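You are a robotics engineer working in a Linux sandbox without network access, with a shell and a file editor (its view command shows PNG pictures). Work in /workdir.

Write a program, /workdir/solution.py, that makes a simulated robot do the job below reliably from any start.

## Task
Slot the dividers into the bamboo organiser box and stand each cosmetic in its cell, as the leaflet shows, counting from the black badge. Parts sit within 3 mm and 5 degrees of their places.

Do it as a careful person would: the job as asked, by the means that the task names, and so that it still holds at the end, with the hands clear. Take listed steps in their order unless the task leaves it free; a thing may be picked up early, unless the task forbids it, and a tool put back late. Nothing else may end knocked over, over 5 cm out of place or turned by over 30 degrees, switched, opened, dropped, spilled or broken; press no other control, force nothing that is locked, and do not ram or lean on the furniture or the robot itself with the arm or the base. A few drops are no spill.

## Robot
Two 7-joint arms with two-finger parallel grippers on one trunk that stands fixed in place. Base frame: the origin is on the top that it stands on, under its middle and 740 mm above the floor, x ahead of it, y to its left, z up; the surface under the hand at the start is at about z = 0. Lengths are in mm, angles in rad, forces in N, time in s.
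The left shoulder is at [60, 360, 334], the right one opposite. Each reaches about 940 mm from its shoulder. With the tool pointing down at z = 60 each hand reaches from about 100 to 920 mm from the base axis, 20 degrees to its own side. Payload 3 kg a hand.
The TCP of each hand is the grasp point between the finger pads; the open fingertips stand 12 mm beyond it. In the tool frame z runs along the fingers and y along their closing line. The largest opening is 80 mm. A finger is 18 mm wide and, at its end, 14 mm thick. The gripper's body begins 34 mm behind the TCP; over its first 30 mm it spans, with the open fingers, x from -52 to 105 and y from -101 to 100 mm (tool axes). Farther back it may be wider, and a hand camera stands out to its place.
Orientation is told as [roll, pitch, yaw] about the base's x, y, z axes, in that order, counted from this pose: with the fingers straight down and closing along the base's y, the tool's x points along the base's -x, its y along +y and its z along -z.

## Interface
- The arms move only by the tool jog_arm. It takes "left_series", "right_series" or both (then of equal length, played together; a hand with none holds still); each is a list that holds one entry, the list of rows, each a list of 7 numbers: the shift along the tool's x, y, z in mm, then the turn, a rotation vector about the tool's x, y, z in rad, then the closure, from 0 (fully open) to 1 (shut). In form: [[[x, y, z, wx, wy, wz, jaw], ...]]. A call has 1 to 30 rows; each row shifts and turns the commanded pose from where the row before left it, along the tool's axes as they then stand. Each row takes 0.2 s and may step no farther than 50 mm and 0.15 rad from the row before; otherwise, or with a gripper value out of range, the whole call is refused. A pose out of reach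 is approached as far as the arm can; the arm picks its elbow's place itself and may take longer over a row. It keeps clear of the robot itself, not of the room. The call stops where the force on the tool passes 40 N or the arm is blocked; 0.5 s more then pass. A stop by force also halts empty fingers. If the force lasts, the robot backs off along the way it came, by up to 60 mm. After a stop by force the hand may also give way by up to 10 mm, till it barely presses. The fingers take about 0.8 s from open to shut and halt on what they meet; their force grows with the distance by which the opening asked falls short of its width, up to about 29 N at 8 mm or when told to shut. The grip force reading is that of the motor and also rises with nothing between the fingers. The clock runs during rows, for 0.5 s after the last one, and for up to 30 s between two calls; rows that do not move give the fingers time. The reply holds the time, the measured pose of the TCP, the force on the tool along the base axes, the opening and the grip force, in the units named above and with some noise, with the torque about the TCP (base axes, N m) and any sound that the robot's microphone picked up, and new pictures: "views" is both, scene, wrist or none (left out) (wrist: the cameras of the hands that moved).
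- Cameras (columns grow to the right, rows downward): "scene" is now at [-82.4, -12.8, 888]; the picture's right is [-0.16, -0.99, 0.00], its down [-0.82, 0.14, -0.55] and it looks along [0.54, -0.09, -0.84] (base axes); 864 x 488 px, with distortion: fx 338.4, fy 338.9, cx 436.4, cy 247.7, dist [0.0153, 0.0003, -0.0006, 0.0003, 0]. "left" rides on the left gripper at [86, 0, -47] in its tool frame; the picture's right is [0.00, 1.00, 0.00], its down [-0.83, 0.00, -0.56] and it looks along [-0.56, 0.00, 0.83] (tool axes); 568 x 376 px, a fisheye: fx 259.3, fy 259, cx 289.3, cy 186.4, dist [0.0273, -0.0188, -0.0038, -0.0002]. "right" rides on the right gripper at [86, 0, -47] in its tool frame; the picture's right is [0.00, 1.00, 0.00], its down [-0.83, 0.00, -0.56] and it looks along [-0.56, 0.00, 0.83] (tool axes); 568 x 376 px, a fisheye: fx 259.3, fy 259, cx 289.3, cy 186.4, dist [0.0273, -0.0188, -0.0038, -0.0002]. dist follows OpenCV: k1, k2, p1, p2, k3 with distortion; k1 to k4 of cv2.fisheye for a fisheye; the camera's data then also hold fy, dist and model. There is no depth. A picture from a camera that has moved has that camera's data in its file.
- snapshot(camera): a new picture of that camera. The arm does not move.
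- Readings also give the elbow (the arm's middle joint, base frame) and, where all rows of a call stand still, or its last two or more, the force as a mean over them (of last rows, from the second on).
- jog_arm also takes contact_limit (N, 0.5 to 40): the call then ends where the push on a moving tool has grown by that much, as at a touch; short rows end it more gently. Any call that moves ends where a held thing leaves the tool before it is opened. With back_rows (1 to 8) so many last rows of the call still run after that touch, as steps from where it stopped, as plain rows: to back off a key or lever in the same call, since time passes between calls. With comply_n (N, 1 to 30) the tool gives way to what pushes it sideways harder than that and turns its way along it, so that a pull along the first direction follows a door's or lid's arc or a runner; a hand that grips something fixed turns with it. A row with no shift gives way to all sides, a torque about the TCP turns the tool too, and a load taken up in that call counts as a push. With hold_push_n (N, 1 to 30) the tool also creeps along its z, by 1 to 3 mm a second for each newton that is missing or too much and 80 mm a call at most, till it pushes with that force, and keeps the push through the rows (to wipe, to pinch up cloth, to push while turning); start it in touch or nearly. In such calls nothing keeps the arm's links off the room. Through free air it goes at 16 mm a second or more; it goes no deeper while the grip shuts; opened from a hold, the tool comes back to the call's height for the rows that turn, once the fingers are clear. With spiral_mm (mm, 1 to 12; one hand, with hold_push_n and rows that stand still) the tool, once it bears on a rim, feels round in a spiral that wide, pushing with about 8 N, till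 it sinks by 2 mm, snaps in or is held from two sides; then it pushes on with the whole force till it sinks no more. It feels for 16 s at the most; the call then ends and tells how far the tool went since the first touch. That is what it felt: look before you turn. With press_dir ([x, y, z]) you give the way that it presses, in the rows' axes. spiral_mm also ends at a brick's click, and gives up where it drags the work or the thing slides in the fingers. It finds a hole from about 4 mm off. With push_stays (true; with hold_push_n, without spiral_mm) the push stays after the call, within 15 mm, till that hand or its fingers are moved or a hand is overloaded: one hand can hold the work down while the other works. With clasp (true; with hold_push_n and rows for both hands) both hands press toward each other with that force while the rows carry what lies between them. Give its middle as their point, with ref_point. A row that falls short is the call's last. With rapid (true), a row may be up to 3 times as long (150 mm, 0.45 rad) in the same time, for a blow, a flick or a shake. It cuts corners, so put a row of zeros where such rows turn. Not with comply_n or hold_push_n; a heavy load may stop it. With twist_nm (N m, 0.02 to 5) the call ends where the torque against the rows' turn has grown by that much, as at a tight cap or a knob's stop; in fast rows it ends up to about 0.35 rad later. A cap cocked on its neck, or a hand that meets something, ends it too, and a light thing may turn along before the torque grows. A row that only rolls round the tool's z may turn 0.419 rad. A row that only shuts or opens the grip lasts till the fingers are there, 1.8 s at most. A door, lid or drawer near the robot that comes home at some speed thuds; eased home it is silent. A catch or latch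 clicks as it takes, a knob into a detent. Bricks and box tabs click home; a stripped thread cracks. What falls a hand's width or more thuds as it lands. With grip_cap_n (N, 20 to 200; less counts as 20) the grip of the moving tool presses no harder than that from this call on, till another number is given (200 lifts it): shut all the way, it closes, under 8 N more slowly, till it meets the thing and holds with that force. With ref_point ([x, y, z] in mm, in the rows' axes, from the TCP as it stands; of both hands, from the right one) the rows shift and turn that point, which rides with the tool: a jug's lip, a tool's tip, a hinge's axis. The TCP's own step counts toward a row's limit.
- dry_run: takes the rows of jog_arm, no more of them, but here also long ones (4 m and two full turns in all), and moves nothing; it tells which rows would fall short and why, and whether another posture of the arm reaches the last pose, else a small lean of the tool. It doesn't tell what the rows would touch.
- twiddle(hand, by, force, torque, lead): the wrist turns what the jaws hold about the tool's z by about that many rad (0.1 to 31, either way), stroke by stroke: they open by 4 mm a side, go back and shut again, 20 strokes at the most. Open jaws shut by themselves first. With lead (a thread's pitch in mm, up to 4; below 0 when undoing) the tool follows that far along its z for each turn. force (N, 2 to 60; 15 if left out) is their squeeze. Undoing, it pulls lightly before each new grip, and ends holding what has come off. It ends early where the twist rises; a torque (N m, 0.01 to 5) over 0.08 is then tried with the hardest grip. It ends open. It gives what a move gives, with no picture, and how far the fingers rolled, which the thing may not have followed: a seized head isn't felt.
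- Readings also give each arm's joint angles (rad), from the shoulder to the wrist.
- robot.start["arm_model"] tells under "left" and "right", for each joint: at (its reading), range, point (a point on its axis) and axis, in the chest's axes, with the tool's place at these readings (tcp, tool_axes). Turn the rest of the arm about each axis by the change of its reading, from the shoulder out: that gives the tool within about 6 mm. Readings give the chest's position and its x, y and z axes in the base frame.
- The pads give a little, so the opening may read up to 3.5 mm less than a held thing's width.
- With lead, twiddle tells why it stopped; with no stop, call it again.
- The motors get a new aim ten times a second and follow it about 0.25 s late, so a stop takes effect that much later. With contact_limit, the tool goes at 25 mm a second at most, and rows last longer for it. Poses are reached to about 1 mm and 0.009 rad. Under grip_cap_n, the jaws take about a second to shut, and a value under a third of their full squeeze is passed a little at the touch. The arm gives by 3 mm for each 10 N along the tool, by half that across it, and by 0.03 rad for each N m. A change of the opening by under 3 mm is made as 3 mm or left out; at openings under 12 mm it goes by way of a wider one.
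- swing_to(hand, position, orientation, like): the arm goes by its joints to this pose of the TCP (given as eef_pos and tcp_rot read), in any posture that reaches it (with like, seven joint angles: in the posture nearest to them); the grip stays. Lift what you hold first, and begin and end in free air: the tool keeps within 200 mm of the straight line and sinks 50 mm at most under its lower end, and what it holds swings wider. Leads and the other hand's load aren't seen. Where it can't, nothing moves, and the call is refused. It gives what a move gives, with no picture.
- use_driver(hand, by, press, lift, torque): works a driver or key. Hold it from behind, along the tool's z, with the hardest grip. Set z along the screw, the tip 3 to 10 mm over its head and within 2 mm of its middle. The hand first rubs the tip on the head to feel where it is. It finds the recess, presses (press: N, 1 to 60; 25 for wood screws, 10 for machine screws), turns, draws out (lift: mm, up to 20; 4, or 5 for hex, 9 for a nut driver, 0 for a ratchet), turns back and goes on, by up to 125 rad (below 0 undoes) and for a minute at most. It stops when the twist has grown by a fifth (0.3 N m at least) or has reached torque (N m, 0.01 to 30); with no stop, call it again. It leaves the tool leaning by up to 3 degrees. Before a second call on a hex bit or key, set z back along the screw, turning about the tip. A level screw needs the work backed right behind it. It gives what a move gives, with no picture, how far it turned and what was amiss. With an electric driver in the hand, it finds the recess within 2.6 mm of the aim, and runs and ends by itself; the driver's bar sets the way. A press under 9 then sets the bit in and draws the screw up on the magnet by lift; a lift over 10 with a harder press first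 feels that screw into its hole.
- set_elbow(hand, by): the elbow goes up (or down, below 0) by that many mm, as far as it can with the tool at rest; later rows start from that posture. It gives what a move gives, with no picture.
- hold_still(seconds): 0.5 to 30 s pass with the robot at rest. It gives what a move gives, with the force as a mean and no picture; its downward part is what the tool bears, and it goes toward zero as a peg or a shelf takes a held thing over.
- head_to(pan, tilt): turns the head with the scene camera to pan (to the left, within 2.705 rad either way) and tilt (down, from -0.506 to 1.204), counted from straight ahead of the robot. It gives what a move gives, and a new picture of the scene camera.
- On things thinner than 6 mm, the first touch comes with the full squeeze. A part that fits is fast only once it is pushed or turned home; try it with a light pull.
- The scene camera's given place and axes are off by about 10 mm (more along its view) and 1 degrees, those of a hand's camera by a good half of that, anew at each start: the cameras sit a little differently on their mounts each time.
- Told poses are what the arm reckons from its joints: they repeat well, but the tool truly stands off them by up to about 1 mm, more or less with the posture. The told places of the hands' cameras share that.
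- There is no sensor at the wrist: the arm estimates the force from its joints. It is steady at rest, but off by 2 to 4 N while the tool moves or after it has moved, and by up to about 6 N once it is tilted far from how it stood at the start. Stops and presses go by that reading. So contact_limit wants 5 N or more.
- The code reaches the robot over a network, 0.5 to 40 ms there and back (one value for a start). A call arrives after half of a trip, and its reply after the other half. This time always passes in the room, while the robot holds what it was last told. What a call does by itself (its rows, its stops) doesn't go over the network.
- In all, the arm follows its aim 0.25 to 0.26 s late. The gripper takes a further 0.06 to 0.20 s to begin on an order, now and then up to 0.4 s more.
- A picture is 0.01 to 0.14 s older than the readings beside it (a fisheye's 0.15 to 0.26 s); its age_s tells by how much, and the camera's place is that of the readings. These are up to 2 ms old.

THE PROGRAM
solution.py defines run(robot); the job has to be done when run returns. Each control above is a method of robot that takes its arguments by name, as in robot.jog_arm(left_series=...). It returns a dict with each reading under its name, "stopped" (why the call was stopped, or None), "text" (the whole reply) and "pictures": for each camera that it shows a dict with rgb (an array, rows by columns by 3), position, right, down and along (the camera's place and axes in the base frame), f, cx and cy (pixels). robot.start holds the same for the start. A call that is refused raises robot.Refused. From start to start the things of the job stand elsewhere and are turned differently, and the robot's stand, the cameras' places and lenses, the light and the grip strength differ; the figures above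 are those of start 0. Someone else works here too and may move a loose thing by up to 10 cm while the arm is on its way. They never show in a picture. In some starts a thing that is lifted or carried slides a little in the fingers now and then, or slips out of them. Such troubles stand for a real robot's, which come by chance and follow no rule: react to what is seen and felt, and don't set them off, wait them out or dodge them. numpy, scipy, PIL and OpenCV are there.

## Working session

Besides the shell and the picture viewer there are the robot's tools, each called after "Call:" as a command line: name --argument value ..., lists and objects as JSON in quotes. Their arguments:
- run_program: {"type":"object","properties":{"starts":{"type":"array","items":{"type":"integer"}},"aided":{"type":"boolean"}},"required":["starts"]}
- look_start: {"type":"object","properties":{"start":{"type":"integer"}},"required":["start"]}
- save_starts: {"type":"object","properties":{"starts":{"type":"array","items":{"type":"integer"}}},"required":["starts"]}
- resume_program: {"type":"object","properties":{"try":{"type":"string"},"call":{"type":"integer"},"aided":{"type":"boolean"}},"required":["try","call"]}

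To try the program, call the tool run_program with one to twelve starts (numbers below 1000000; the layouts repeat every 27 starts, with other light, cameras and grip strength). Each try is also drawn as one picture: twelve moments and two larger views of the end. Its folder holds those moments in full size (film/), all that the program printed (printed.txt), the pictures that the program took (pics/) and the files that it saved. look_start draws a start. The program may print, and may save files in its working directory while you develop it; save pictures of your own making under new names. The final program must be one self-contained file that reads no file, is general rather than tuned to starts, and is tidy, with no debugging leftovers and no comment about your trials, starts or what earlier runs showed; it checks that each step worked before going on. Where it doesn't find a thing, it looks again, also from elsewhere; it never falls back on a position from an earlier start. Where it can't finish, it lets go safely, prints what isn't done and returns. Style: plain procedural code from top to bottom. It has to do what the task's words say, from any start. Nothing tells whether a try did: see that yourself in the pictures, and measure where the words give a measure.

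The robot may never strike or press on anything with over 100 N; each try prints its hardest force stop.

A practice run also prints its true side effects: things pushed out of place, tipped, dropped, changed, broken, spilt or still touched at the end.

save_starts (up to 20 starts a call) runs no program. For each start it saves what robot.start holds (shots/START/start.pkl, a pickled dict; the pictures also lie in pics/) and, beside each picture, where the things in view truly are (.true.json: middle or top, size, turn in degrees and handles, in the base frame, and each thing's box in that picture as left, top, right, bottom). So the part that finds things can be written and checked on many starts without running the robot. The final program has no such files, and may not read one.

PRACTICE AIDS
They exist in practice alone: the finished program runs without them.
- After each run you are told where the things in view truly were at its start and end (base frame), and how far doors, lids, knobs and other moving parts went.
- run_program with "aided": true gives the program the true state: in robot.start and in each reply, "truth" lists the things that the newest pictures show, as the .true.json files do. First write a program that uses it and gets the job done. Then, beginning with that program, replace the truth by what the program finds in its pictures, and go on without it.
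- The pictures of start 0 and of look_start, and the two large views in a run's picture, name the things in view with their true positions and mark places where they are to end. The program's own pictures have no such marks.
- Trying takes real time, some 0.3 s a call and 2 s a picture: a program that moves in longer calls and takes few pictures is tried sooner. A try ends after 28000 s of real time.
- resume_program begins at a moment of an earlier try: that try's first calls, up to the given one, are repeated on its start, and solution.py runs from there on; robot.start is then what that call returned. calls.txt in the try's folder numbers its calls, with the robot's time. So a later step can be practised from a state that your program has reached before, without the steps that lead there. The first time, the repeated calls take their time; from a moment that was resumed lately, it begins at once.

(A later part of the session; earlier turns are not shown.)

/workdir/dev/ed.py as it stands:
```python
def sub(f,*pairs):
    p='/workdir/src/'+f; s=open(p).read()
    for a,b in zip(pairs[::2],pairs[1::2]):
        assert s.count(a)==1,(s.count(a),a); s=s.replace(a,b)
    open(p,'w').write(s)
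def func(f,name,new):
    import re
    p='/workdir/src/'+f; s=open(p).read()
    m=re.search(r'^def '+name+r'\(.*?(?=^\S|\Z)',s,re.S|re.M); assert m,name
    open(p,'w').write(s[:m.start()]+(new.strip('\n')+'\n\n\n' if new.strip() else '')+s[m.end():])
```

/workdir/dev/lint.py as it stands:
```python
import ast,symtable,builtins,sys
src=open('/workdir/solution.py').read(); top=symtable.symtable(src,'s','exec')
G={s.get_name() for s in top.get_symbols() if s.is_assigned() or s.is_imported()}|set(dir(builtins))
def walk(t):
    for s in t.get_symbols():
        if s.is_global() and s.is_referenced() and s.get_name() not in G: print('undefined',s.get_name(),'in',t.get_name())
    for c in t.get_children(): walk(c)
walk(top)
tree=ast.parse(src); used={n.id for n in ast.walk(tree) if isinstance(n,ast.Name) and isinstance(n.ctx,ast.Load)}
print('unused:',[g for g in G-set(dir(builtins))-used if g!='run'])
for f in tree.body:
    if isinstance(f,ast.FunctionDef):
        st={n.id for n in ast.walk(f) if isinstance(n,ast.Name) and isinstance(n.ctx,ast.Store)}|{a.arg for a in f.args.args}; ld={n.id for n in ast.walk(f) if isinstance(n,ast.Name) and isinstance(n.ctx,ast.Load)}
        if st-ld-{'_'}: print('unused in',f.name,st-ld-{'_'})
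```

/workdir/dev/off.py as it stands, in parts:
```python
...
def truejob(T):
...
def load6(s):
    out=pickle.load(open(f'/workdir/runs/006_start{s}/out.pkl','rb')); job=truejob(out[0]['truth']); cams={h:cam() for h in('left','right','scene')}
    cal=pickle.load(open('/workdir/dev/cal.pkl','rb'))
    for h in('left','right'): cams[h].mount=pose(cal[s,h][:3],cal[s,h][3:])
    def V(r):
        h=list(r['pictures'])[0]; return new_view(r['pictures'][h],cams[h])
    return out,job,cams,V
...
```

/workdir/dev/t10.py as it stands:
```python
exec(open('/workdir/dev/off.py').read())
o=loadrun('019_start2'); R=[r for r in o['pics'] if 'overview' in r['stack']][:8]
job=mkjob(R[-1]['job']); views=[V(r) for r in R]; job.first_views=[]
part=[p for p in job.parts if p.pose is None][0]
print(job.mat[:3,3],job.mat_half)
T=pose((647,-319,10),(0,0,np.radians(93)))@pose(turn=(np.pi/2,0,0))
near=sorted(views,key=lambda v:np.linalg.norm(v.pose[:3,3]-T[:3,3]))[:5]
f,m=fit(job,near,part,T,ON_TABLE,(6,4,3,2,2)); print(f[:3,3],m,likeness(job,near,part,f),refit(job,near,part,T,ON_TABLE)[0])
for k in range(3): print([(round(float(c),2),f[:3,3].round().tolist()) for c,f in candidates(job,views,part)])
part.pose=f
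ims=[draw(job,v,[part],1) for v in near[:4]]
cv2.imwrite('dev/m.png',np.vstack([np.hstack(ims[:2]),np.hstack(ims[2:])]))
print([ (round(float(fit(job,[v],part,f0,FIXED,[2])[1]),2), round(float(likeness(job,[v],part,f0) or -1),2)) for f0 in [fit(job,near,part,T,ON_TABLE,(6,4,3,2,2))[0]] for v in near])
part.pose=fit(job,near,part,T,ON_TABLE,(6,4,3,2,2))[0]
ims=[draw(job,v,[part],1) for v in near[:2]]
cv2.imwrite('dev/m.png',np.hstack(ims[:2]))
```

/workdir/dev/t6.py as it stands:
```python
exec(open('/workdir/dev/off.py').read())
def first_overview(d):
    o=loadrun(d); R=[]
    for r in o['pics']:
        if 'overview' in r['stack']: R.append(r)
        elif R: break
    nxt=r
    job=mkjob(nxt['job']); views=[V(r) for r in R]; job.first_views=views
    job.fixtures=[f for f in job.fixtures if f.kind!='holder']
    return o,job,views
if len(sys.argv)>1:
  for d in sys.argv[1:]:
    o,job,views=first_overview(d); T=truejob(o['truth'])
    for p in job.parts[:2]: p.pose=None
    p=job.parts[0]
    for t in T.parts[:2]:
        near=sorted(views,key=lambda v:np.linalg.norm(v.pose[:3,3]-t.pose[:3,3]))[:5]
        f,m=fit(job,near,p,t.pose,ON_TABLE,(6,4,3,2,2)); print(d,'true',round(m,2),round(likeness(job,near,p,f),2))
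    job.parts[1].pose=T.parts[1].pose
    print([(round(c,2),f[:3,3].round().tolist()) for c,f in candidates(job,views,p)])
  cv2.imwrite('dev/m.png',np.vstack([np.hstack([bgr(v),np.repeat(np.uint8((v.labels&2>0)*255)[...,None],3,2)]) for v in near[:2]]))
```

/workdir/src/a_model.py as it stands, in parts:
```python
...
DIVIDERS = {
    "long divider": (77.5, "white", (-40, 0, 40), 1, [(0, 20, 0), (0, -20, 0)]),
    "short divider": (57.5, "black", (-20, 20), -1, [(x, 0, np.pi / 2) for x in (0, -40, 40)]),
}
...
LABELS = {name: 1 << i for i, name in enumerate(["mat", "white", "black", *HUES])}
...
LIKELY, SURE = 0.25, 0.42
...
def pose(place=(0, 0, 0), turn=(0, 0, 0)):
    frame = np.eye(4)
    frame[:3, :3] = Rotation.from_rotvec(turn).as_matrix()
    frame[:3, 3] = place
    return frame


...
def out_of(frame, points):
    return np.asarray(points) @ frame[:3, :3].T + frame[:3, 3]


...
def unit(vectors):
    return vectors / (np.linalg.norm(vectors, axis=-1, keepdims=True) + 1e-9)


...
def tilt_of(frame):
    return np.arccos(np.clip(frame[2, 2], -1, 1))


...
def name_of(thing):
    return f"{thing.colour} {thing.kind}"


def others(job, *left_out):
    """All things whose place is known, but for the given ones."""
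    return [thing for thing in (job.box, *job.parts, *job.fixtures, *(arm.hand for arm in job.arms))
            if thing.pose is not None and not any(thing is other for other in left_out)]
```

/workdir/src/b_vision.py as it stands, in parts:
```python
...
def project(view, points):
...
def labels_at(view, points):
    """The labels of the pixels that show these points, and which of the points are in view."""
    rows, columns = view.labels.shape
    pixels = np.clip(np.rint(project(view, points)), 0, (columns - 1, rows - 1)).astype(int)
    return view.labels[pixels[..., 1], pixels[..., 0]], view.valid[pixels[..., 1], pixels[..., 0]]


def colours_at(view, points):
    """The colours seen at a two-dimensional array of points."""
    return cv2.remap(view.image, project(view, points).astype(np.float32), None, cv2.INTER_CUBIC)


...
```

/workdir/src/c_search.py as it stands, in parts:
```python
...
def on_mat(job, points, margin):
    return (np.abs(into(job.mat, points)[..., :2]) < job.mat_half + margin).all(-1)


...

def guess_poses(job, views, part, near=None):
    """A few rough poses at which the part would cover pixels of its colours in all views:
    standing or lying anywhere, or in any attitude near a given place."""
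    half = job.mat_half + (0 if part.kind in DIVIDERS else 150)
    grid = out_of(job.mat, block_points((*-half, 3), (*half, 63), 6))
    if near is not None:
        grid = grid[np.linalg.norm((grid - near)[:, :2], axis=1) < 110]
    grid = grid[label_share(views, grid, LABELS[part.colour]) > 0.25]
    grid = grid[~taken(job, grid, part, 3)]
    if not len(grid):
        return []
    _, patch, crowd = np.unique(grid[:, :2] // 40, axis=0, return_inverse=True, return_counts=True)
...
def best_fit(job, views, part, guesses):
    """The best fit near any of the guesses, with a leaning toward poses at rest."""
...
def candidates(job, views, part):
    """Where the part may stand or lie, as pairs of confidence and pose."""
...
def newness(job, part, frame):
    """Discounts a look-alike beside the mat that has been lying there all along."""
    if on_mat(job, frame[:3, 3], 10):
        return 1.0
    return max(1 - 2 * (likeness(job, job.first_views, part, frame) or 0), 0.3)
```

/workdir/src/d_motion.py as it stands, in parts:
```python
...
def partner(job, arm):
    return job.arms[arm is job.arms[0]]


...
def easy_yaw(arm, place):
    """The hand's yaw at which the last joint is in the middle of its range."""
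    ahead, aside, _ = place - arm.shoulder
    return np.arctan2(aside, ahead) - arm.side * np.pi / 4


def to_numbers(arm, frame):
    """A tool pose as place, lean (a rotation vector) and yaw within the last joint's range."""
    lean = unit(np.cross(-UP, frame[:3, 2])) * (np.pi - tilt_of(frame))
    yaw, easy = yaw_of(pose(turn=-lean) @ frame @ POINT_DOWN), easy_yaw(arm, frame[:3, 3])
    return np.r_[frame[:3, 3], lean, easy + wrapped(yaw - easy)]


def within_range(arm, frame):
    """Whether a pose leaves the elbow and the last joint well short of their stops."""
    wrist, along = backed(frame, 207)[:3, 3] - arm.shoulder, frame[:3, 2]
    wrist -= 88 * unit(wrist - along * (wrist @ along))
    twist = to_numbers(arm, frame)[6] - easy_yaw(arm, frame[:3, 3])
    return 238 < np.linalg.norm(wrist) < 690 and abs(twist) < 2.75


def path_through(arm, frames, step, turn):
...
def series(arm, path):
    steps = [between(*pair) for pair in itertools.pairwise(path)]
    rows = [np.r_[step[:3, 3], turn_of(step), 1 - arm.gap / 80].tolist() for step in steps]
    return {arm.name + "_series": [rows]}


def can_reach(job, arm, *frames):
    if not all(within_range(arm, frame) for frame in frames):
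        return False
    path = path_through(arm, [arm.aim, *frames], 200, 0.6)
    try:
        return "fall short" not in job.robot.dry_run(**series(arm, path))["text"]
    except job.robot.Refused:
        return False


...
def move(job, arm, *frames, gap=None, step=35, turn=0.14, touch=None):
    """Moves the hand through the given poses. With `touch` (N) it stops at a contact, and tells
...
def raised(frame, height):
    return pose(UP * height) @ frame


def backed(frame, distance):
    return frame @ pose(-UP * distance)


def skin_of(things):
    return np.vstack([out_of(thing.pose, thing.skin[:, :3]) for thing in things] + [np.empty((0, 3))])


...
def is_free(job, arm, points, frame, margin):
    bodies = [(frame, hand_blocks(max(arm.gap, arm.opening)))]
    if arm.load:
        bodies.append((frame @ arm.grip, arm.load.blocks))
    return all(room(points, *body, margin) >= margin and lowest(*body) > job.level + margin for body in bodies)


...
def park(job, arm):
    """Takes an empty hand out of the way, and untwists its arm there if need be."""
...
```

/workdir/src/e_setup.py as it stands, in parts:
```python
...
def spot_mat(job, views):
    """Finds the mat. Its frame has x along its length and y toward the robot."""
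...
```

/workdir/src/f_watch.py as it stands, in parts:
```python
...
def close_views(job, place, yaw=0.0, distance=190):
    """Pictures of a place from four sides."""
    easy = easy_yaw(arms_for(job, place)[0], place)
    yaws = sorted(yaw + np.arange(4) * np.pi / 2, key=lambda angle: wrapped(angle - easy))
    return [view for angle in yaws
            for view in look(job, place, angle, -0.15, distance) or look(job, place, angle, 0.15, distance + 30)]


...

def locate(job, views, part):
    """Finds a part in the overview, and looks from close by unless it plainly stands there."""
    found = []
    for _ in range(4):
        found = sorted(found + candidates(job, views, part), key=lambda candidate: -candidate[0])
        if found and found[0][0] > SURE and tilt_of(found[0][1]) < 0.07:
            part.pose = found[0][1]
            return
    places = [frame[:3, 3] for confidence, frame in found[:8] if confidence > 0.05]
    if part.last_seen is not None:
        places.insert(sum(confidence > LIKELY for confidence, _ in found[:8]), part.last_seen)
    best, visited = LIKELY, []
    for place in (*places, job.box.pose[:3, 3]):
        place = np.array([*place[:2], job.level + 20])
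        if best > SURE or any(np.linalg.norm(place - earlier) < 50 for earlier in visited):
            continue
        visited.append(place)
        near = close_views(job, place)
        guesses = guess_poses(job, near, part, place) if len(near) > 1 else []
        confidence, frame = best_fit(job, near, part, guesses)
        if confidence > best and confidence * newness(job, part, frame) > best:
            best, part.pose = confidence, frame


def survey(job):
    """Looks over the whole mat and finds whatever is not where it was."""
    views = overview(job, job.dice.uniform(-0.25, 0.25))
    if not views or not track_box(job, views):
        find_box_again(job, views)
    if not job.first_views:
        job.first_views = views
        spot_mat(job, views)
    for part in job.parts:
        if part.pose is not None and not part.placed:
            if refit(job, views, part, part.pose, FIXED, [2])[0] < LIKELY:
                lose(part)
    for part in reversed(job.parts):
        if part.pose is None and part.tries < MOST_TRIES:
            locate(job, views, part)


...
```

View /workdir/dev/m.png

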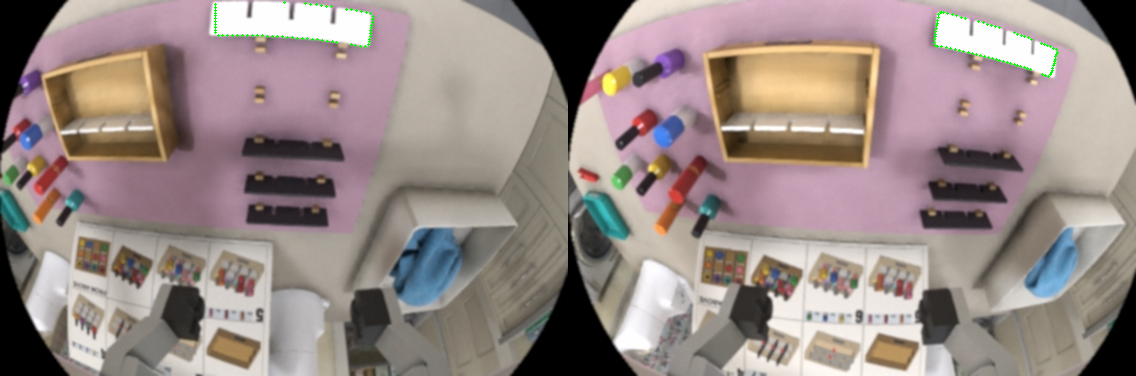

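```bash
cd /workdir && cat > /tmp/e.py <<'EOF'
exec(open('/workdir/dev/ed.py').read())
sub('c_search.py','def guess_poses(','''def discount_table(job, views):
    """The table is pale too, so beside the mat only what is much brighter counts as white."""
    angles = np.arange(120) * np.pi / 60
    border = np.clip(1.5 * np.c_[np.cos(angles), np.sin(angles), 0 * angles], -1, 1)
    edge, table = (out_of(job.mat, border * (*(job.mat_half + margin), 0)) for margin in (-3, 18))
    for view in views:
        values = colours_at(view, table[None])[0].max(1)[labels_at(view, table)[1]]
        if len(values):
            beside = cv2.fillPoly(np.ones(view.valid.shape), [np.int32(project(view, edge))], 0) > 0
            view.labels[beside & (view.image.max(-1) < 1.17 * np.median(values))] &= ~np.uint16(LABELS["white"])


def guess_poses(''','(0 if part.kind in DIVIDERS else 150)','(70 if part.kind in DIVIDERS else 150)',
'on_mat(job, frame[:3, 3], 10)','on_mat(job, frame[:3, 3], -8)')
func('f_watch.py','locate','''
def locate(job, views, part):
    """Finds a part in the overview, and looks from close by unless it plainly stands there."""
    found = []
    for _ in range(4):
        found = sorted(found + candidates(job, views, part), key=lambda candidate: -candidate[0])
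        if found and found[0][0] > SURE and tilt_of(found[0][1]) < 0.07:
            part.pose = found[0][1]
            return
    hints = [(0.1, job.box.pose)] + ([] if part.last_seen is None else [(LIKELY, pose(part.last_seen))])
    best, visited = LIKELY, []
    for _, hint in sorted(found + hints, key=lambda candidate: -candidate[0]):
        place = np.array([*hint[:2, 3], job.level + 20])
        if best > SURE or len(visited) > 3 or any(np.linalg.norm(place - earlier) < 50 for earlier in visited):
            continue
        visited.append(place)
        near = close_views(job, place)
        discount_table(job, near)
        guesses = [hint, *guess_poses(job, near, part, place)] if len(near) > 1 else []
        confidence, frame = best_fit(job, near, part, guesses)
        if confidence > best and confidence * newness(job, part, frame) > best:
            best, part.pose = confidence, frame
''')
sub('f_watch.py','''        spot_mat(job, views)
''','''        spot_mat(job, views)
    discount_table(job, views)
''')
s=open('/workdir/src/d_motion.py').read()
func('d_motion.py','can_reach','')
func('d_motion.py','travel','''
def route(job, arm, goal):
    """The poses that lead up, over everything on the way, and down to a goal; none if it is barred."""
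    points = skin_of(others(job, arm.hand, arm.load))
    for height in max(arm.aim[2, 3], goal[2, 3]) + np.arange(0, 300, 12):
        corners = [raised(frame, height - frame[2, 3]) for frame in (arm.aim, goal)]
        if all(is_free(job, arm, points, frame, 11) for frame in path_through(arm, corners, 18, 0.18)):
            return [*corners, goal]
    return []


def can_reach(job, arm, goal, *further):
    frames = route(job, arm, goal) if all(within_range(arm, frame) for frame in (goal, *further)) else []
    if not frames:
        return False
    path = path_through(arm, [arm.aim, *frames, *further], 200, 0.6)
    try:
        return "fall short" not in job.robot.dry_run(**series(arm, path))["text"]
    except job.robot.Refused:
        return False


def travel(job, arm, goal, gap=None):
    if goal is not arm.rest:
        park(job, partner(job, arm))
    frames = route(job, arm, goal)
    if not frames:
        raise RuntimeError(f"no free way for the {arm.name} hand")
    move(job, arm, *frames, gap=gap)
''')
sub('d_motion.py','''    if not frames:
        return False
''','''    if not frames or wrist_distance(arm, frames[1]) > 700:
        return False
''')
func('d_motion.py','within_range','''
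def wrist_distance(arm, frame):
    wrist, along = backed(frame, 207)[:3, 3] - arm.shoulder, frame[:3, 2]
    return np.linalg.norm(wrist - 88 * unit(wrist - along * (wrist @ along)))


def within_range(arm, frame):
    """Whether a pose leaves the elbow and the last joint well short of their stops."""
    twist = to_numbers(arm, frame)[6] - easy_yaw(arm, frame[:3, 3])
    return 238 < wrist_distance(arm, frame) < 690 and abs(twist) < 2.75
''')
EOF
python3 /tmp/e.py; sed -i 's/^print(job.mat/discount_table(job,views); print(job.mat/' dev/t10.py; python3 dev/t10.py; cat > dev/t11.py <<'EOF'
# first survey, offline: best true and best ghost confidence per kind
import sys; A=sys.argv[1:]; sys.argv=sys.argv[:1]
exec(open('/workdir/dev/t6.py').read())
for d in sorted(sum([glob.glob('/workdir/runs/'+p) for p in A],[])):
    o,job,views=first_overview(d.split('/')[-1]); discount_table(job,views); T=truejob(o['truth'])
    for p in job.parts: p.pose=None
    out=[]
    for p in reversed(job.parts):
        F=candidates(job,views,p)
        ok=lambda f: any(name_of(t)==name_of(p) and np.linalg.norm((t.pose-f)[:3,3])<2.5 for t in T.parts)
        good=max([(c,f) for c,f in F if ok(f)],key=lambda x:x[0],default=(0,None)); p.pose=good[1]
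        out.append(f'{good[0]:.2f}/{max([c for c,f in F if not ok(f)],default=0):.2f}'.replace('0.',''))
    print(d[-10:],*out)
EOF
python3 dev/t11.py '015*' '017*'
```

```text
[ 504.   -100.      7.98] [338. 164.]
[ 645.35 -319.56   10.  ] 0.7074569789674953 0.7610276558740573 0.5383943263353752
[(0.07, [643.0, -318.0, 26.0]), (0.54, [645.0, -320.0, 10.0])]
[(0.54, [645.0, -320.0, 10.0]), (0.12, [633.0, -319.0, 26.0])]
[(0.08, [638.0, -320.0, 26.0])]
[(0.77, 0.78), (0.88, 0.92), (0.57, 0.63), (0.78, 0.89), (0.65, 0.62)]
015_start2 55/00 58/00 58/00 71/00 71/00 70/00 73/15 73/00 60/04 70/00 55/04 54/06 52/06 68/00 62/00
015_start7 80/00 76/00 62/00 68/00 62/00 77/00 81/15 83/00 73/04 78/00 65/10 59/13 48/09 77/00 64/00
017_start1 67/00 71/00 72/00 76/00 73/00 81/00 77/07 75/00 68/00 78/00 59/05 57/10 54/21 68/35 66/00
017_start3 38/00 57/00 48/00 66/00 65/00 54/00 64/00 68/00 67/04 69/00 63/05 63/04 60/07 69/52 64/36
017_start4 62/00 59/00 54/00 67/00 71/00 69/00 73/16 76/00 67/07 76/00 56/06 56/08 53/21 69/00 60/00
017_start5 64/00 62/00 60/00 66/00 65/00 61/00 76/00 81/00 66/00 74/00 57/00 56/00 53/00 71/00 70/00
017_start8 65/00 68/00 75/00 72/00 73/00 72/00 76/14 76/00 65/04 77/00 58/04 56/22 54/25 66/32 53/21
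017_start9 61/00 72/00 70/00 72/00 77/00 82/00 78/00 79/00 69/05 76/00 56/09 55/22 53/21 76/00 58/00
```

```bash
cd /workdir && ls src dev && wc -l src/*.py && cat dev/build.sh && cat src/a_model.py src/b_vision.py
```

```text
dev:
acc.py
build.sh
cal.pkl
cal0.py
col.pkl
col.py
ed.py
inject.py
j3.py
judge.py
lg.sh
lib0.py
lib1.py
lint.py
m.png
m2.png
mk.py
mont.py
odd.sh
off.py
over.py
over0.png
over1.png
over2.png
show.py
sum.sh
t.py
t10.py
t11.py
t2.py
t3.py
t4.py
t5.py
t6.py
t7.py
t8.py
t9.py
trace.txt
v0.py
x1.py
x2.py

src:
a_model.py
b_vision.py
c_search.py
d_motion.py
e_setup.py
f_watch.py
g_handle.py
h_rescue.py
y_run.py
z_dev.py
  236 src/a_model.py
  218 src/b_vision.py
  168 src/c_search.py
  219 src/d_motion.py
  204 src/e_setup.py
  128 src/f_watch.py
  238 src/g_handle.py
  109 src/h_rescue.py
  105 src/y_run.py
   76 src/z_dev.py
 1701 total
#!/bin/bash
# build.sh [final | extra dev files]
cd /workdir
if [ "$1" = final ]; then cat src/[a-y]_*.py > solution.py
else ( cat src/[a-y]_*.py; echo; echo "TRACE = '''$(cat dev/trace.txt)'''.split()"; cat src/z_dev.py "$@" ) > solution.py; fi
python3 dev/lint.py && wc -l solution.py
"""Slots the dividers into the bamboo organiser and stands each cosmetic in its cell.

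The hand cameras are calibrated on the rim of the empty box, the plan is read from the leaflet
and the parts are found by fitting their shapes to pictures. Lengths are in mm, angles in rad,
and a pose is a 4 x 4 matrix. `job` holds all that is known of the robot and the table.
"""
import itertools
from types import SimpleNamespace

import cv2
import numpy as np
from scipy import ndimage, optimize
from scipy.spatial import KDTree
from scipy.spatial.transform import Rotation

UP = np.array([0.0, 0.0, 1.0])
POINT_DOWN = np.diag([-1.0, 1.0, -1.0, 1.0])

# The box has its origin in the middle of its rim and its badge on the -y wall.
BOX_HEIGHT = 42.0
BOX_DEPTH = 36.0
BOX_OUTER = (84.0, 64.0)
BOX_INNER = (78.0, 58.0)
CELLS = [(x, y) for y in (40, 0, -40) for x in (-60, -20, 20, 60)]
STEPS = ("long divider", "short divider", "varnish", "lipstick", "balm")

# Dividers: half length, colour, notches along the length, the edge they open to, slots (x, y, yaw).
DIVIDERS = {
    "long divider": (77.5, "white", (-40, 0, 40), 1, [(0, 20, 0), (0, -20, 0)]),
    "short divider": (57.5, "black", (-20, 20), -1, [(x, 0, np.pi / 2) for x in (0, -40, 40)]),
}
KIT = [(kind, colour) for kind, colours in (("varnish", "red teal purple yellow"), ("lipstick", "pink red orange"),
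                                            ("balm", "green blue yellow")) for colour in colours.split()]
# Cosmetics: the profile from foot to top as (radius, height, colour of the stretch up to there).
PROFILES = {
    "varnish": [(0, 0, None), (14.5, 0, "own"), (14.5, 29, "own"), (8.2, 36.5, "own"),
                (8.2, 74, "black"), (0, 74, "black")],
    "lipstick": [(0, 0, None), (11.6, 0, "own"), (11.6, 25.5, "own"), (11.6, 31.5, "gold"),
                 (11.6, 76, "own"), (0, 76, "own")],
    "balm": [(0, 0, None), (14.2, 0, "white"), (14.2, 28.5, "white"), (14.2, 60, "own"),
             (11.5, 62, "own"), (0, 62, "own")],
}
# Ranges of hue (degrees) and saturation, in a picture that is balanced on the mat.
HUES = {"pink": (-45, 0, 0.3, 0.6), "red": (-14, 12, 0.53, 1), "orange": (11, 34, 0.53, 1),
        "yellow": (30, 70, 0.4, 1), "green": (85, 145, 0.25, 1), "teal": (150, 203, 0.2, 1),
        "blue": (205, 257, 0.25, 1), "purple": (255, 314, 0.33, 1), "gold": (8, 60, 0.3, 1)}
# Colour labels are bits, so that a pixel of doubtful colour can carry two.
LABELS = {name: 1 << i for i, name in enumerate(["mat", "white", "black", *HUES])}
MAT_COLOUR = np.array([1.112, 0.890, 1.0])


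# The hand camera's place in the tool frame, and its line of sight clear of the fingers.
EYE = np.array([86.0, 0.0, -47.0])
SIGHT = np.array([-0.37, 0.0, 0.93])
REST_POSTURE = [-0.7, -0.5, 0.0, 2.5, 0.0, 1.1, -0.7]

# How freely a fit may shift along and turn about three axes.
FIXED = (0.5, 0.5, 0.01, 1e-4, 1e-4, 0.003)
ON_TABLE = (30, 30, 0.01, 1e-4, 1e-4, 0.3)
IN_SLOT = (0.5, 0.5, 3, 0.01, 0.03, 0.003)
SWIVELLING = (3, 2, 6, 0.01, 0.2, 0.01)
SLIDING = (0.1, 1.0, 4, 0.01, 0.001, 0.01)
ANY_WAY = (10, 10, 10, 0.4, 0.4, 0.4)
# Confidence in a fit: enough to go by, and enough to look no further.
LIKELY, SURE = 0.25, 0.42
MOST_TRIES = 10


# ---------------------------------------------------------------- geometry

def pose(place=(0, 0, 0), turn=(0, 0, 0)):
    frame = np.eye(4)
    frame[:3, :3] = Rotation.from_rotvec(turn).as_matrix()
    frame[:3, 3] = place
    return frame


def tool_pose(place, yaw, pitch=0.0, roll=0.0):
    return pose(place, (0, 0, yaw)) @ pose(turn=(roll, pitch, 0)) @ POINT_DOWN


def out_of(frame, points):
    return np.asarray(points) @ frame[:3, :3].T + frame[:3, 3]


def into(frame, points):
    return (points - frame[:3, 3]) @ frame[:3, :3]


def between(first, second):
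    """The second pose as seen from the first."""
    return np.linalg.solve(first, second)


def unit(vectors):
    return vectors / (np.linalg.norm(vectors, axis=-1, keepdims=True) + 1e-9)


def turn_of(frame):
    return Rotation.from_matrix(frame[:3, :3]).as_rotvec()


def yaw_of(frame):
    return np.arctan2(frame[1, 0], frame[0, 0])


def tilt_of(frame):
    return np.arccos(np.clip(frame[2, 2], -1, 1))


def wrapped(angle):
    return (angle + np.pi) % (2 * np.pi) - np.pi


def spaced(low, high, step):
    return np.linspace(low, high, int(np.ceil(abs(high - low) / step)) + 1)


def lattice(xs, ys, zs):
    return np.stack(np.meshgrid(xs, ys, zs, indexing="ij"), -1).astype(float)


def block_points(low, high, step):
    return lattice(*[spaced(a, b, step) for a, b in zip(low, high)]).reshape(-1, 3)


# ---------------------------------------------------------------- shapes

def new_thing(kind, colour, blocks, skin, edges, sides=(), seams=(), **more):
    """A thing's shape in its own frame.

    blocks: corner pairs that enclose it. skin: rows of point, normal and label. edges: rows of
    point, the normals of the two faces that meet there and label. sides: rows of height, radius
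    and label along a round wall. seams: rows of point and the label above it where colours meet.
    """
    return SimpleNamespace(
        kind=kind, colour=colour, blocks=np.array(blocks, float), skin=np.array(skin, float),
        edges=np.array(edges, float), sides=np.array(sides, float).reshape(-1, 3),
        seams=np.array(seams, float).reshape(-1, 4),
        pose=None, last_seen=None, goal=None, placed=False, tries=0, doubted=0, **more)


def new_obstacle(kind, low, high, step, frame):
    thing = new_thing(kind, None, [(low, high)], block_points(low, high, step), [])
    thing.pose = frame
    return thing


def new_box():
    (a, b), (c, d) = BOX_OUTER, BOX_INNER
    walls = [((x0, y0, -BOX_HEIGHT), (x1, y1, 0)) for x0, x1, y0, y1 in
             ((-a, a, -b, -d), (-a, a, d, b), (-a, -c, -d, d), (c, a, -d, d))]
    edges = []
    for (half_x, half_y), facing in ((BOX_OUTER, 1), (BOX_INNER, -1)):
        for side in (-1, 1):
            edges += [(x, side * half_y, 0, 0, side * facing, 0, *UP, 0)
                      for x in spaced(4 - half_x, half_x - 4, 3)]
            edges += [(side * half_x, y, 0, side * facing, 0, 0, *UP, 0)
                      for y in spaced(4 - half_y, half_y - 4, 3)]
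    skin = np.vstack([block_points(*wall, 6) for wall in walls])
    return new_thing("box", "bamboo", walls, skin, edges)


def new_divider(kind):
    half, colour, notches, notch_side, _ = DIVIDERS[kind]
    label = LABELS[colour]
    skin, edges = [], []
    for x in spaced(3 - half, half - 3, 5):
        whole = min(abs(x - notch) for notch in notches) > 5
        for side in (-1, 1):
            if whole or side != notch_side:
                skin.append((x, 0, 18 * side, 0, 0, side, label))
                for face in (-1, 1):
                    skin += [(x, 2 * face, z * side, 0, face, 0, label) for z in (4, 13)]
                    edges.append((x, 2 * face, 18 * side, 0, face, 0, 0, 0, side, label))
    for end, side in itertools.product((-1, 1), repeat=2):
        skin += [(end * half, 0, z * side, end, 0, 0, label) for z in (4, 10, 16)]
        edges += [(end * half, 2 * side, z, end, 0, 0, 0, side, 0, label) for z in spaced(-15, 15, 3)]
        for y in spaced(-1, 1, 0.4):
            edges += [(end * half, y, 16.5 * side, end, 0, 0, end, 0, side, label),
                      (end * (half - 1.5), y, 18 * side, end, 0, side, 0, 0, side, label)]
    return new_thing(kind, colour, [((-half, -2, -18), (half, 2, 18))], skin, edges,
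                     height=36.0, half=half, neck=4.0)


def new_cosmetic(kind, colour):
    profile = PROFILES[kind]
    height = profile[-1][1]
    corners = np.array([(radius, z - height / 2) for radius, z, _ in profile])
    normals = unit(np.diff(corners, axis=0))[:, ::-1] * (1, -1)
    spokes = [np.array([[np.cos(a), 0], [np.sin(a), 0], [0, 1]]) for a in np.arange(20) * np.pi / 10]
    blocks, skin, edges, sides, seams = [], [], [], [], []
    for i, (low, high, normal) in enumerate(zip(corners, corners[1:], normals)):
        label = LABELS[profile[i + 1][2].replace("own", colour)]
        count = int(np.ceil(np.linalg.norm(high - low) / 6))
        for share in (np.arange(count) + 0.5) / count:
            skin += [(*spoke @ (low + share * (high - low)), *spoke @ normal, label) for spoke in spokes]
        if high[1] > low[1]:
            radius = (low[0] + high[0]) / 2
            blocks.append(((-radius, -radius, low[1]), (radius, radius, high[1])))
        if low[0] == high[0]:
            sides += [(z, low[0], label) for z in spaced(low[1] + 2, high[1] - 2, 3)]
        if i and normals[i - 1] @ (high - low) < 0:
            edges += [(*spoke @ low, *spoke @ normals[i - 1], *spoke @ normal, label) for spoke in spokes]
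        if i and profile[i][2] != profile[i + 1][2]:
            seams += [(*spoke @ low, label) for spoke in spokes]
    return new_thing(kind, colour, blocks, skin, edges, sides, seams,
                     height=float(height), half=corners[:, 0].max(), neck=2 * sides[-1][1])


def hand_blocks(gap):
    """The gripper with its camera and wrist, in the tool frame."""
    blocks = [((-20, -101, -55), (20, 101, -34)), ((-25, -101, -75), (25, 101, -55)),
              ((-31, -101, -105), (31, 101, -75)), ((-52, -18, -92), (-25, 18, -42)),
              ((74, -14, -85), (108, 14, -41)), ((25, -8, -100), (80, 8, -64)),
              ((-52, -52, -280), (52, 52, -105))]
    for thick, low, high in ((14, -8, 12), (17, -13, -8), (21, -19, -13), (26, -34, -19)):
        blocks += [((-9.5, gap / 2, low), (9.5, gap / 2 + thick, high)),
                   ((-9.5, -gap / 2 - thick, low), (9.5, -gap / 2, high))]
    return np.array(blocks, float)


def hand_skin(gap):
    return np.vstack([block_points(low, high, max(8, min(high - low) / 4)) for low, high in hand_blocks(gap)])


def name_of(thing):
    return f"{thing.colour} {thing.kind}"


def others(job, *left_out):
    """All things whose place is known, but for the given ones."""
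    return [thing for thing in (job.box, *job.parts, *job.fixtures, *(arm.hand for arm in job.arms))
            if thing.pose is not None and not any(thing is other for other in left_out)]


# ---------------------------------------------------------------- pictures

def hue_and_saturation(image):
    hsv = cv2.cvtColor(image.astype(np.float32), cv2.COLOR_RGB2HSV)
    return (hsv[..., 0] + 46) % 360 - 46, hsv[..., 1]


def mat_coloured(rgb):
    red, green, blue = np.moveaxis(rgb / (rgb.mean(-1, keepdims=True) + 1), -1, 0)
    magenta = (red + blue) / 2 - green
    return ((magenta > 0.09) & (magenta < 0.25) & (red - blue > -0.15) & (red - blue < 0.45)
            & (rgb.mean(-1) > 45))


def label_pixels(image):
    hue, saturation = hue_and_saturation(image)
    value = image.max(-1)
    magenta = (image[..., 0] + image[..., 2] - 2 * image[..., 1]) / (2 * image.mean(-1) + 1e-3)
    dark = value < np.clip(0.72 * cv2.blur(value, (41, 41)), 0.48, 0.7)
    masks = {"mat": (magenta > 0.09) & (saturation < 0.36),
             "white": (magenta < 0.1) & (saturation < 0.33) & (value > 0.45),
             "black": (dark | ((value < 0.85) & (magenta < 0.09))) & (saturation < 0.4)}
    for colour, (low, high, least, most) in HUES.items():
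        masks[colour] = ((hue >= low) & (hue < high) & (saturation > least) & (saturation <= most)
                         & (saturation * value > 0.13))
    return sum(LABELS[name] * mask for name, mask in masks.items()).astype(np.uint16)


def new_view(picture, camera):
    """Balances a picture on the mat's colour and labels its pixels."""
    raw = cv2.GaussianBlur(picture["rgb"].astype(np.float32), (0, 0), 0.6)
    smooth = cv2.GaussianBlur(raw, (0, 0), 0.8)
    mat = smooth[mat_coloured(smooth) & (smooth.max(-1) < 245)]
    if len(mat) > 2500:
        camera.gain = (MAT_COLOUR / np.median(mat, axis=0)).astype(np.float32)
    axes = np.stack([picture["right"], picture["down"], picture["along"]], 1)
    view = SimpleNamespace(
        camera=camera, told=pose(picture["position"], Rotation.from_matrix(axes).as_rotvec()),
        focal=np.array([picture["f"], picture.get("fy", picture["f"])]),
        centre=np.array([picture["cx"], picture["cy"]]), dist=picture.get("dist", [0] * 4),
        fisheye=picture.get("model") == "fisheye", gain=camera.gain,
        image=raw * camera.gain, labels=label_pixels(smooth * camera.gain))
    view.pose = view.told @ camera.mount
    view.valid = np.pad(np.ones(np.subtract(raw.shape[:2], 4), bool), 2)
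    if view.fisheye:
        rows, columns = np.indices(view.valid.shape)
        view.valid &= np.hypot(columns - view.centre[0], rows - view.centre[1]) < 1.03 * view.focal[0]
        fingertip = project(view, out_of(view.told, (0, 30, 92)))
        view.valid &= rows < fingertip[1] - 8
    return view


def project(view, points):
    local = into(view.pose, points)
    radius = np.hypot(local[..., 0], local[..., 1]) + 1e-9
    if view.fisheye:
        spread, terms = np.arctan2(radius, local[..., 2]), view.dist[:4]
    else:
        spread, terms = np.minimum(radius / np.maximum(local[..., 2], 1), 3), view.dist[:2]
    scale = spread * np.polyval([*terms[::-1], 1], np.minimum(spread ** 2, 2.5)) / radius
    return view.centre + view.focal * local[..., :2] * scale[..., None]


def labels_at(view, points):
    """The labels of the pixels that show these points, and which of the points are in view."""
    rows, columns = view.labels.shape
    pixels = np.clip(np.rint(project(view, points)), 0, (columns - 1, rows - 1)).astype(int)
    return view.labels[pixels[..., 1], pixels[..., 0]], view.valid[pixels[..., 1], pixels[..., 0]]


def colours_at(view, points):
    """The colours seen at a two-dimensional array of points."""
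    return cv2.remap(view.image, project(view, points).astype(np.float32), None, cv2.INTER_CUBIC)


def in_sight(job, view, points, thing=None):
    """Which points are in the picture and not hidden by any known thing but the given one."""
    visible = labels_at(view, points)[1]
    for other in others(job, thing, view.camera.hand):
        if not visible.any():
            break
        start = into(other.pose, points)[:, None, None]
        ray = into(other.pose, view.pose[:3, 3]) - start + 1e-9
        hits = (other.blocks - start) / ray
        enter, leave = hits.min(2).max(-1), hits.max(2).min(-1)
        visible &= ~((enter < leave) & (leave > 0.01) & (enter < 1)).any(1)
    return visible


# ---------------------------------------------------------------- fitting shapes to pictures

def outline(job, view, thing, frame, creases=False):
    """Visible points of a thing's outline, the outward directions across it, and their labels."""
    eye = into(frame, view.pose[:3, 3])
    points, first, second, labels = np.split(thing.edges, (3, 6, 9), axis=1)
    across = unit(np.cross(np.cross(first, second), eye - points))
    if thing is job.box:
        across *= np.sign((across * first).sum(1))[:, None]
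        rows = np.hstack([points, across, labels])
    else:
        across *= np.sign((across * (first + second)).sum(1))[:, None]
        faces_seen = sum((normal * (eye - points)).sum(1) > 0 for normal in (first, second))
        rows = np.hstack([points, across, labels])[(faces_seen == 1) | (creases & (faces_seen == 2))]
    heights, radii, labels = thing.sides[thing.sides[:, 1] < 0.8 * np.hypot(*eye[:2])].T
    for side in (-1, 1):
        angle = np.arctan2(eye[1], eye[0]) + side * np.arccos(radii / (np.hypot(*eye[:2]) + 1e-9))
        cos, sin = np.cos(angle), np.sin(angle)
        rows = np.vstack([rows, np.stack([radii * cos, radii * sin, heights, cos, sin, 0 * cos, labels], 1)])
    points, labels = np.split(thing.seams, [3], axis=1)
    rays, normals = unit(eye - points), unit(points * (1, 1, 0))
    seams = np.hstack([points, unit(np.cross(np.cross(UP, normals), rays)), labels])
    rows = np.vstack([rows, seams[(rays * normals).sum(1) > 0.25]])
    rows = rows[in_sight(job, view, out_of(frame, rows[:, :3]), thing)]
    return out_of(frame, rows[:, :3]), rows[:, 3:6] @ frame[:3, :3].T, rows[:, 6].astype(int)


def match_edges(job, view, thing, frame, reach):
    """Looks up to `reach` pixels across the outline for the true edges.

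    Gives the points that found one, the directions across (scaled to pixels per mm), the offsets
    in pixels and the number of points that were tried.
    """
    points, across, labels = outline(job, view, thing, frame, reach <= 2 and thing.kind in DIVIDERS)
    if not len(points):
        return points, across, labels, 0
    pixel = np.maximum(np.linalg.norm(points - view.pose[:3, 3], axis=1, keepdims=True), 160) / view.focal[0]
    step = max(0.25, reach / 16)
    offsets = np.arange(-reach - 4 * step, reach + 4.5 * step, step)
    line = points[:, None] + offsets[:, None] * (across * pixel)[:, None]
    colours = colours_at(view, line)
    drop = colours[:, :-8] - colours[:, 8:]
    strength = np.linalg.norm(drop, axis=-1)
    if reach > 2 and thing is job.box:
        strength = drop[..., 1] - drop[..., 2]
    elif reach > 2:
        own = ndimage.uniform_filter1d(1.0 * (labels_at(view, line)[0] & labels[:, None] > 0), 7)
        strength = np.minimum(strength, 0.4) * (0.15 + own[:, :-8] - own[:, 8:])
    strength = ndimage.gaussian_filter1d(strength * (1 - 0.15 * (offsets[4:-4] / reach) ** 2), 1)
    best = np.clip(strength.argmax(1), 1, strength.shape[1] - 2)
    before, peak, after = (strength[np.arange(len(best)), best + k] for k in (-1, 0, 1))
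    found = (peak > 0.05) & (peak > before) & (peak >= after)
    offset = offsets[best + 4] + step * (after - before) / np.maximum(4 * peak - 2 * (before + after), 1e-6)
    return points[found], (across / pixel)[found], offset[found], len(points)


def solve_robustly(slopes, offsets, scale, drift, spread):
    """The step that explains most offsets, while drift plus step stays within about `spread`."""
    step = np.zeros(len(spread))
    stiffness = 1 / np.square(spread)
    for loosening in (4, 3, 2, 1, 1, 1):
        weighted = slopes.T / ((scale * loosening) ** 2 + (offsets - slopes @ step) ** 2) / 4
        step = np.linalg.solve(weighted @ slopes + np.diag(stiffness), weighted @ offsets - stiffness * drift)
    return step


def shifted(frame, step):
    """A pose moved by a shift and a turn about its own origin, both in base axes."""
    return pose(frame[:3, 3] + step[:3], step[3:6]) @ pose(-frame[:3, 3]) @ frame


def fit(job, views, thing, frame, spread, reaches=(10, 6, 4, 2, 2), axes=np.eye(3)):
    """Moves a pose onto the edges in the pictures. `spread` tells how freely it may shift along
    and turn about each of `axes`. Gives the pose and the share of the outline that matches."""
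    drift, match = np.zeros(6), 0.0
    for reach in reaches:
        *found, tried = zip(*[match_edges(job, view, thing, frame, reach) for view in views])
        points, across, offsets = map(np.concatenate, found)
        if len(points) < 8:
            return frame, 0.0
        slopes = np.hstack([across @ axes, np.cross(points - frame[:3, 3], across) @ axes])
        step = solve_robustly(slopes, offsets, reach / 5, drift, spread)
        frame = shifted(frame, np.r_[axes @ step[:3], axes @ step[3:]])
        drift += step
        match = np.sum(np.abs(offsets - slopes @ step) < 1.2) / sum(tried)
    return frame, match


def fit_mount(job, views, camera):
    """Fits the camera's seat on its hand together with the pose of the box."""
    spread = (100, 100, 100, 1e-4, 1e-4, 1, 6, 6, 6, 0.012, 0.012, 0.012)
    box = job.box
    for reach in (20, 20, 14, 10, 6, 4, 3, 2, 2, 2):
        slopes, offsets = [], []
        for view in views:
            points, across, offset, _ = match_edges(job, view, box, box.pose, reach)
            eye, axes = view.pose[:3, 3], view.pose[:3, :3]
            slopes.append(np.hstack([across, np.cross(points - box.pose[:3, 3], across),
                                     -across @ axes, -np.cross(points - eye, across) @ axes]))
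            offsets.append(offset)
        drift = np.r_[np.zeros(6), camera.mount[:3, 3], turn_of(camera.mount)]
        step = solve_robustly(np.vstack(slopes), np.concatenate(offsets), reach / 5, drift, spread)
        box.pose = shifted(box.pose, step[:6] * (1, 1, 1, 0, 0, 1))
        camera.mount = camera.mount @ pose(step[6:9], step[9:])
        for view in views:
            view.pose = view.told @ camera.mount


def likeness(job, views, thing, frame):
    """How well the colours in and round the outline agree with the thing being at this pose,
    from 0 to 1, or None where too little of it would be seen."""
    points, normals = out_of(frame, thing.skin[:, :3]), thing.skin[:, 3:6] @ frame[:3, :3].T
    wanted, agreeing, spilling = [], [], []
    for view in views:
        facing = (normals * unit(view.pose[:3, 3] - points)).sum(1) > 0.25
        facing[facing] = in_sight(job, view, points[facing], thing)
        labels = thing.skin[facing, 6].astype(int)
        wanted += list(labels)
        agreeing += list(labels_at(view, points[facing])[0] & labels > 0)
        rim, across, labels = outline(job, view, thing, frame)
        spilling += list(labels_at(view, rim + 4 * across)[0] & labels > 0)
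    wanted, agreeing = np.array(wanted), np.array(agreeing)
    if np.sum(wanted == LABELS[thing.colour]) < 12 or len(spilling) < 12:
        return None
    labels, counts = np.unique(wanted, return_counts=True)
    shares = [max(agreeing[wanted == label].mean(), 0.05) for label in labels]
    return np.exp(np.average(np.log(shares), weights=np.sqrt(counts))) * (1 - np.mean(spilling))
```

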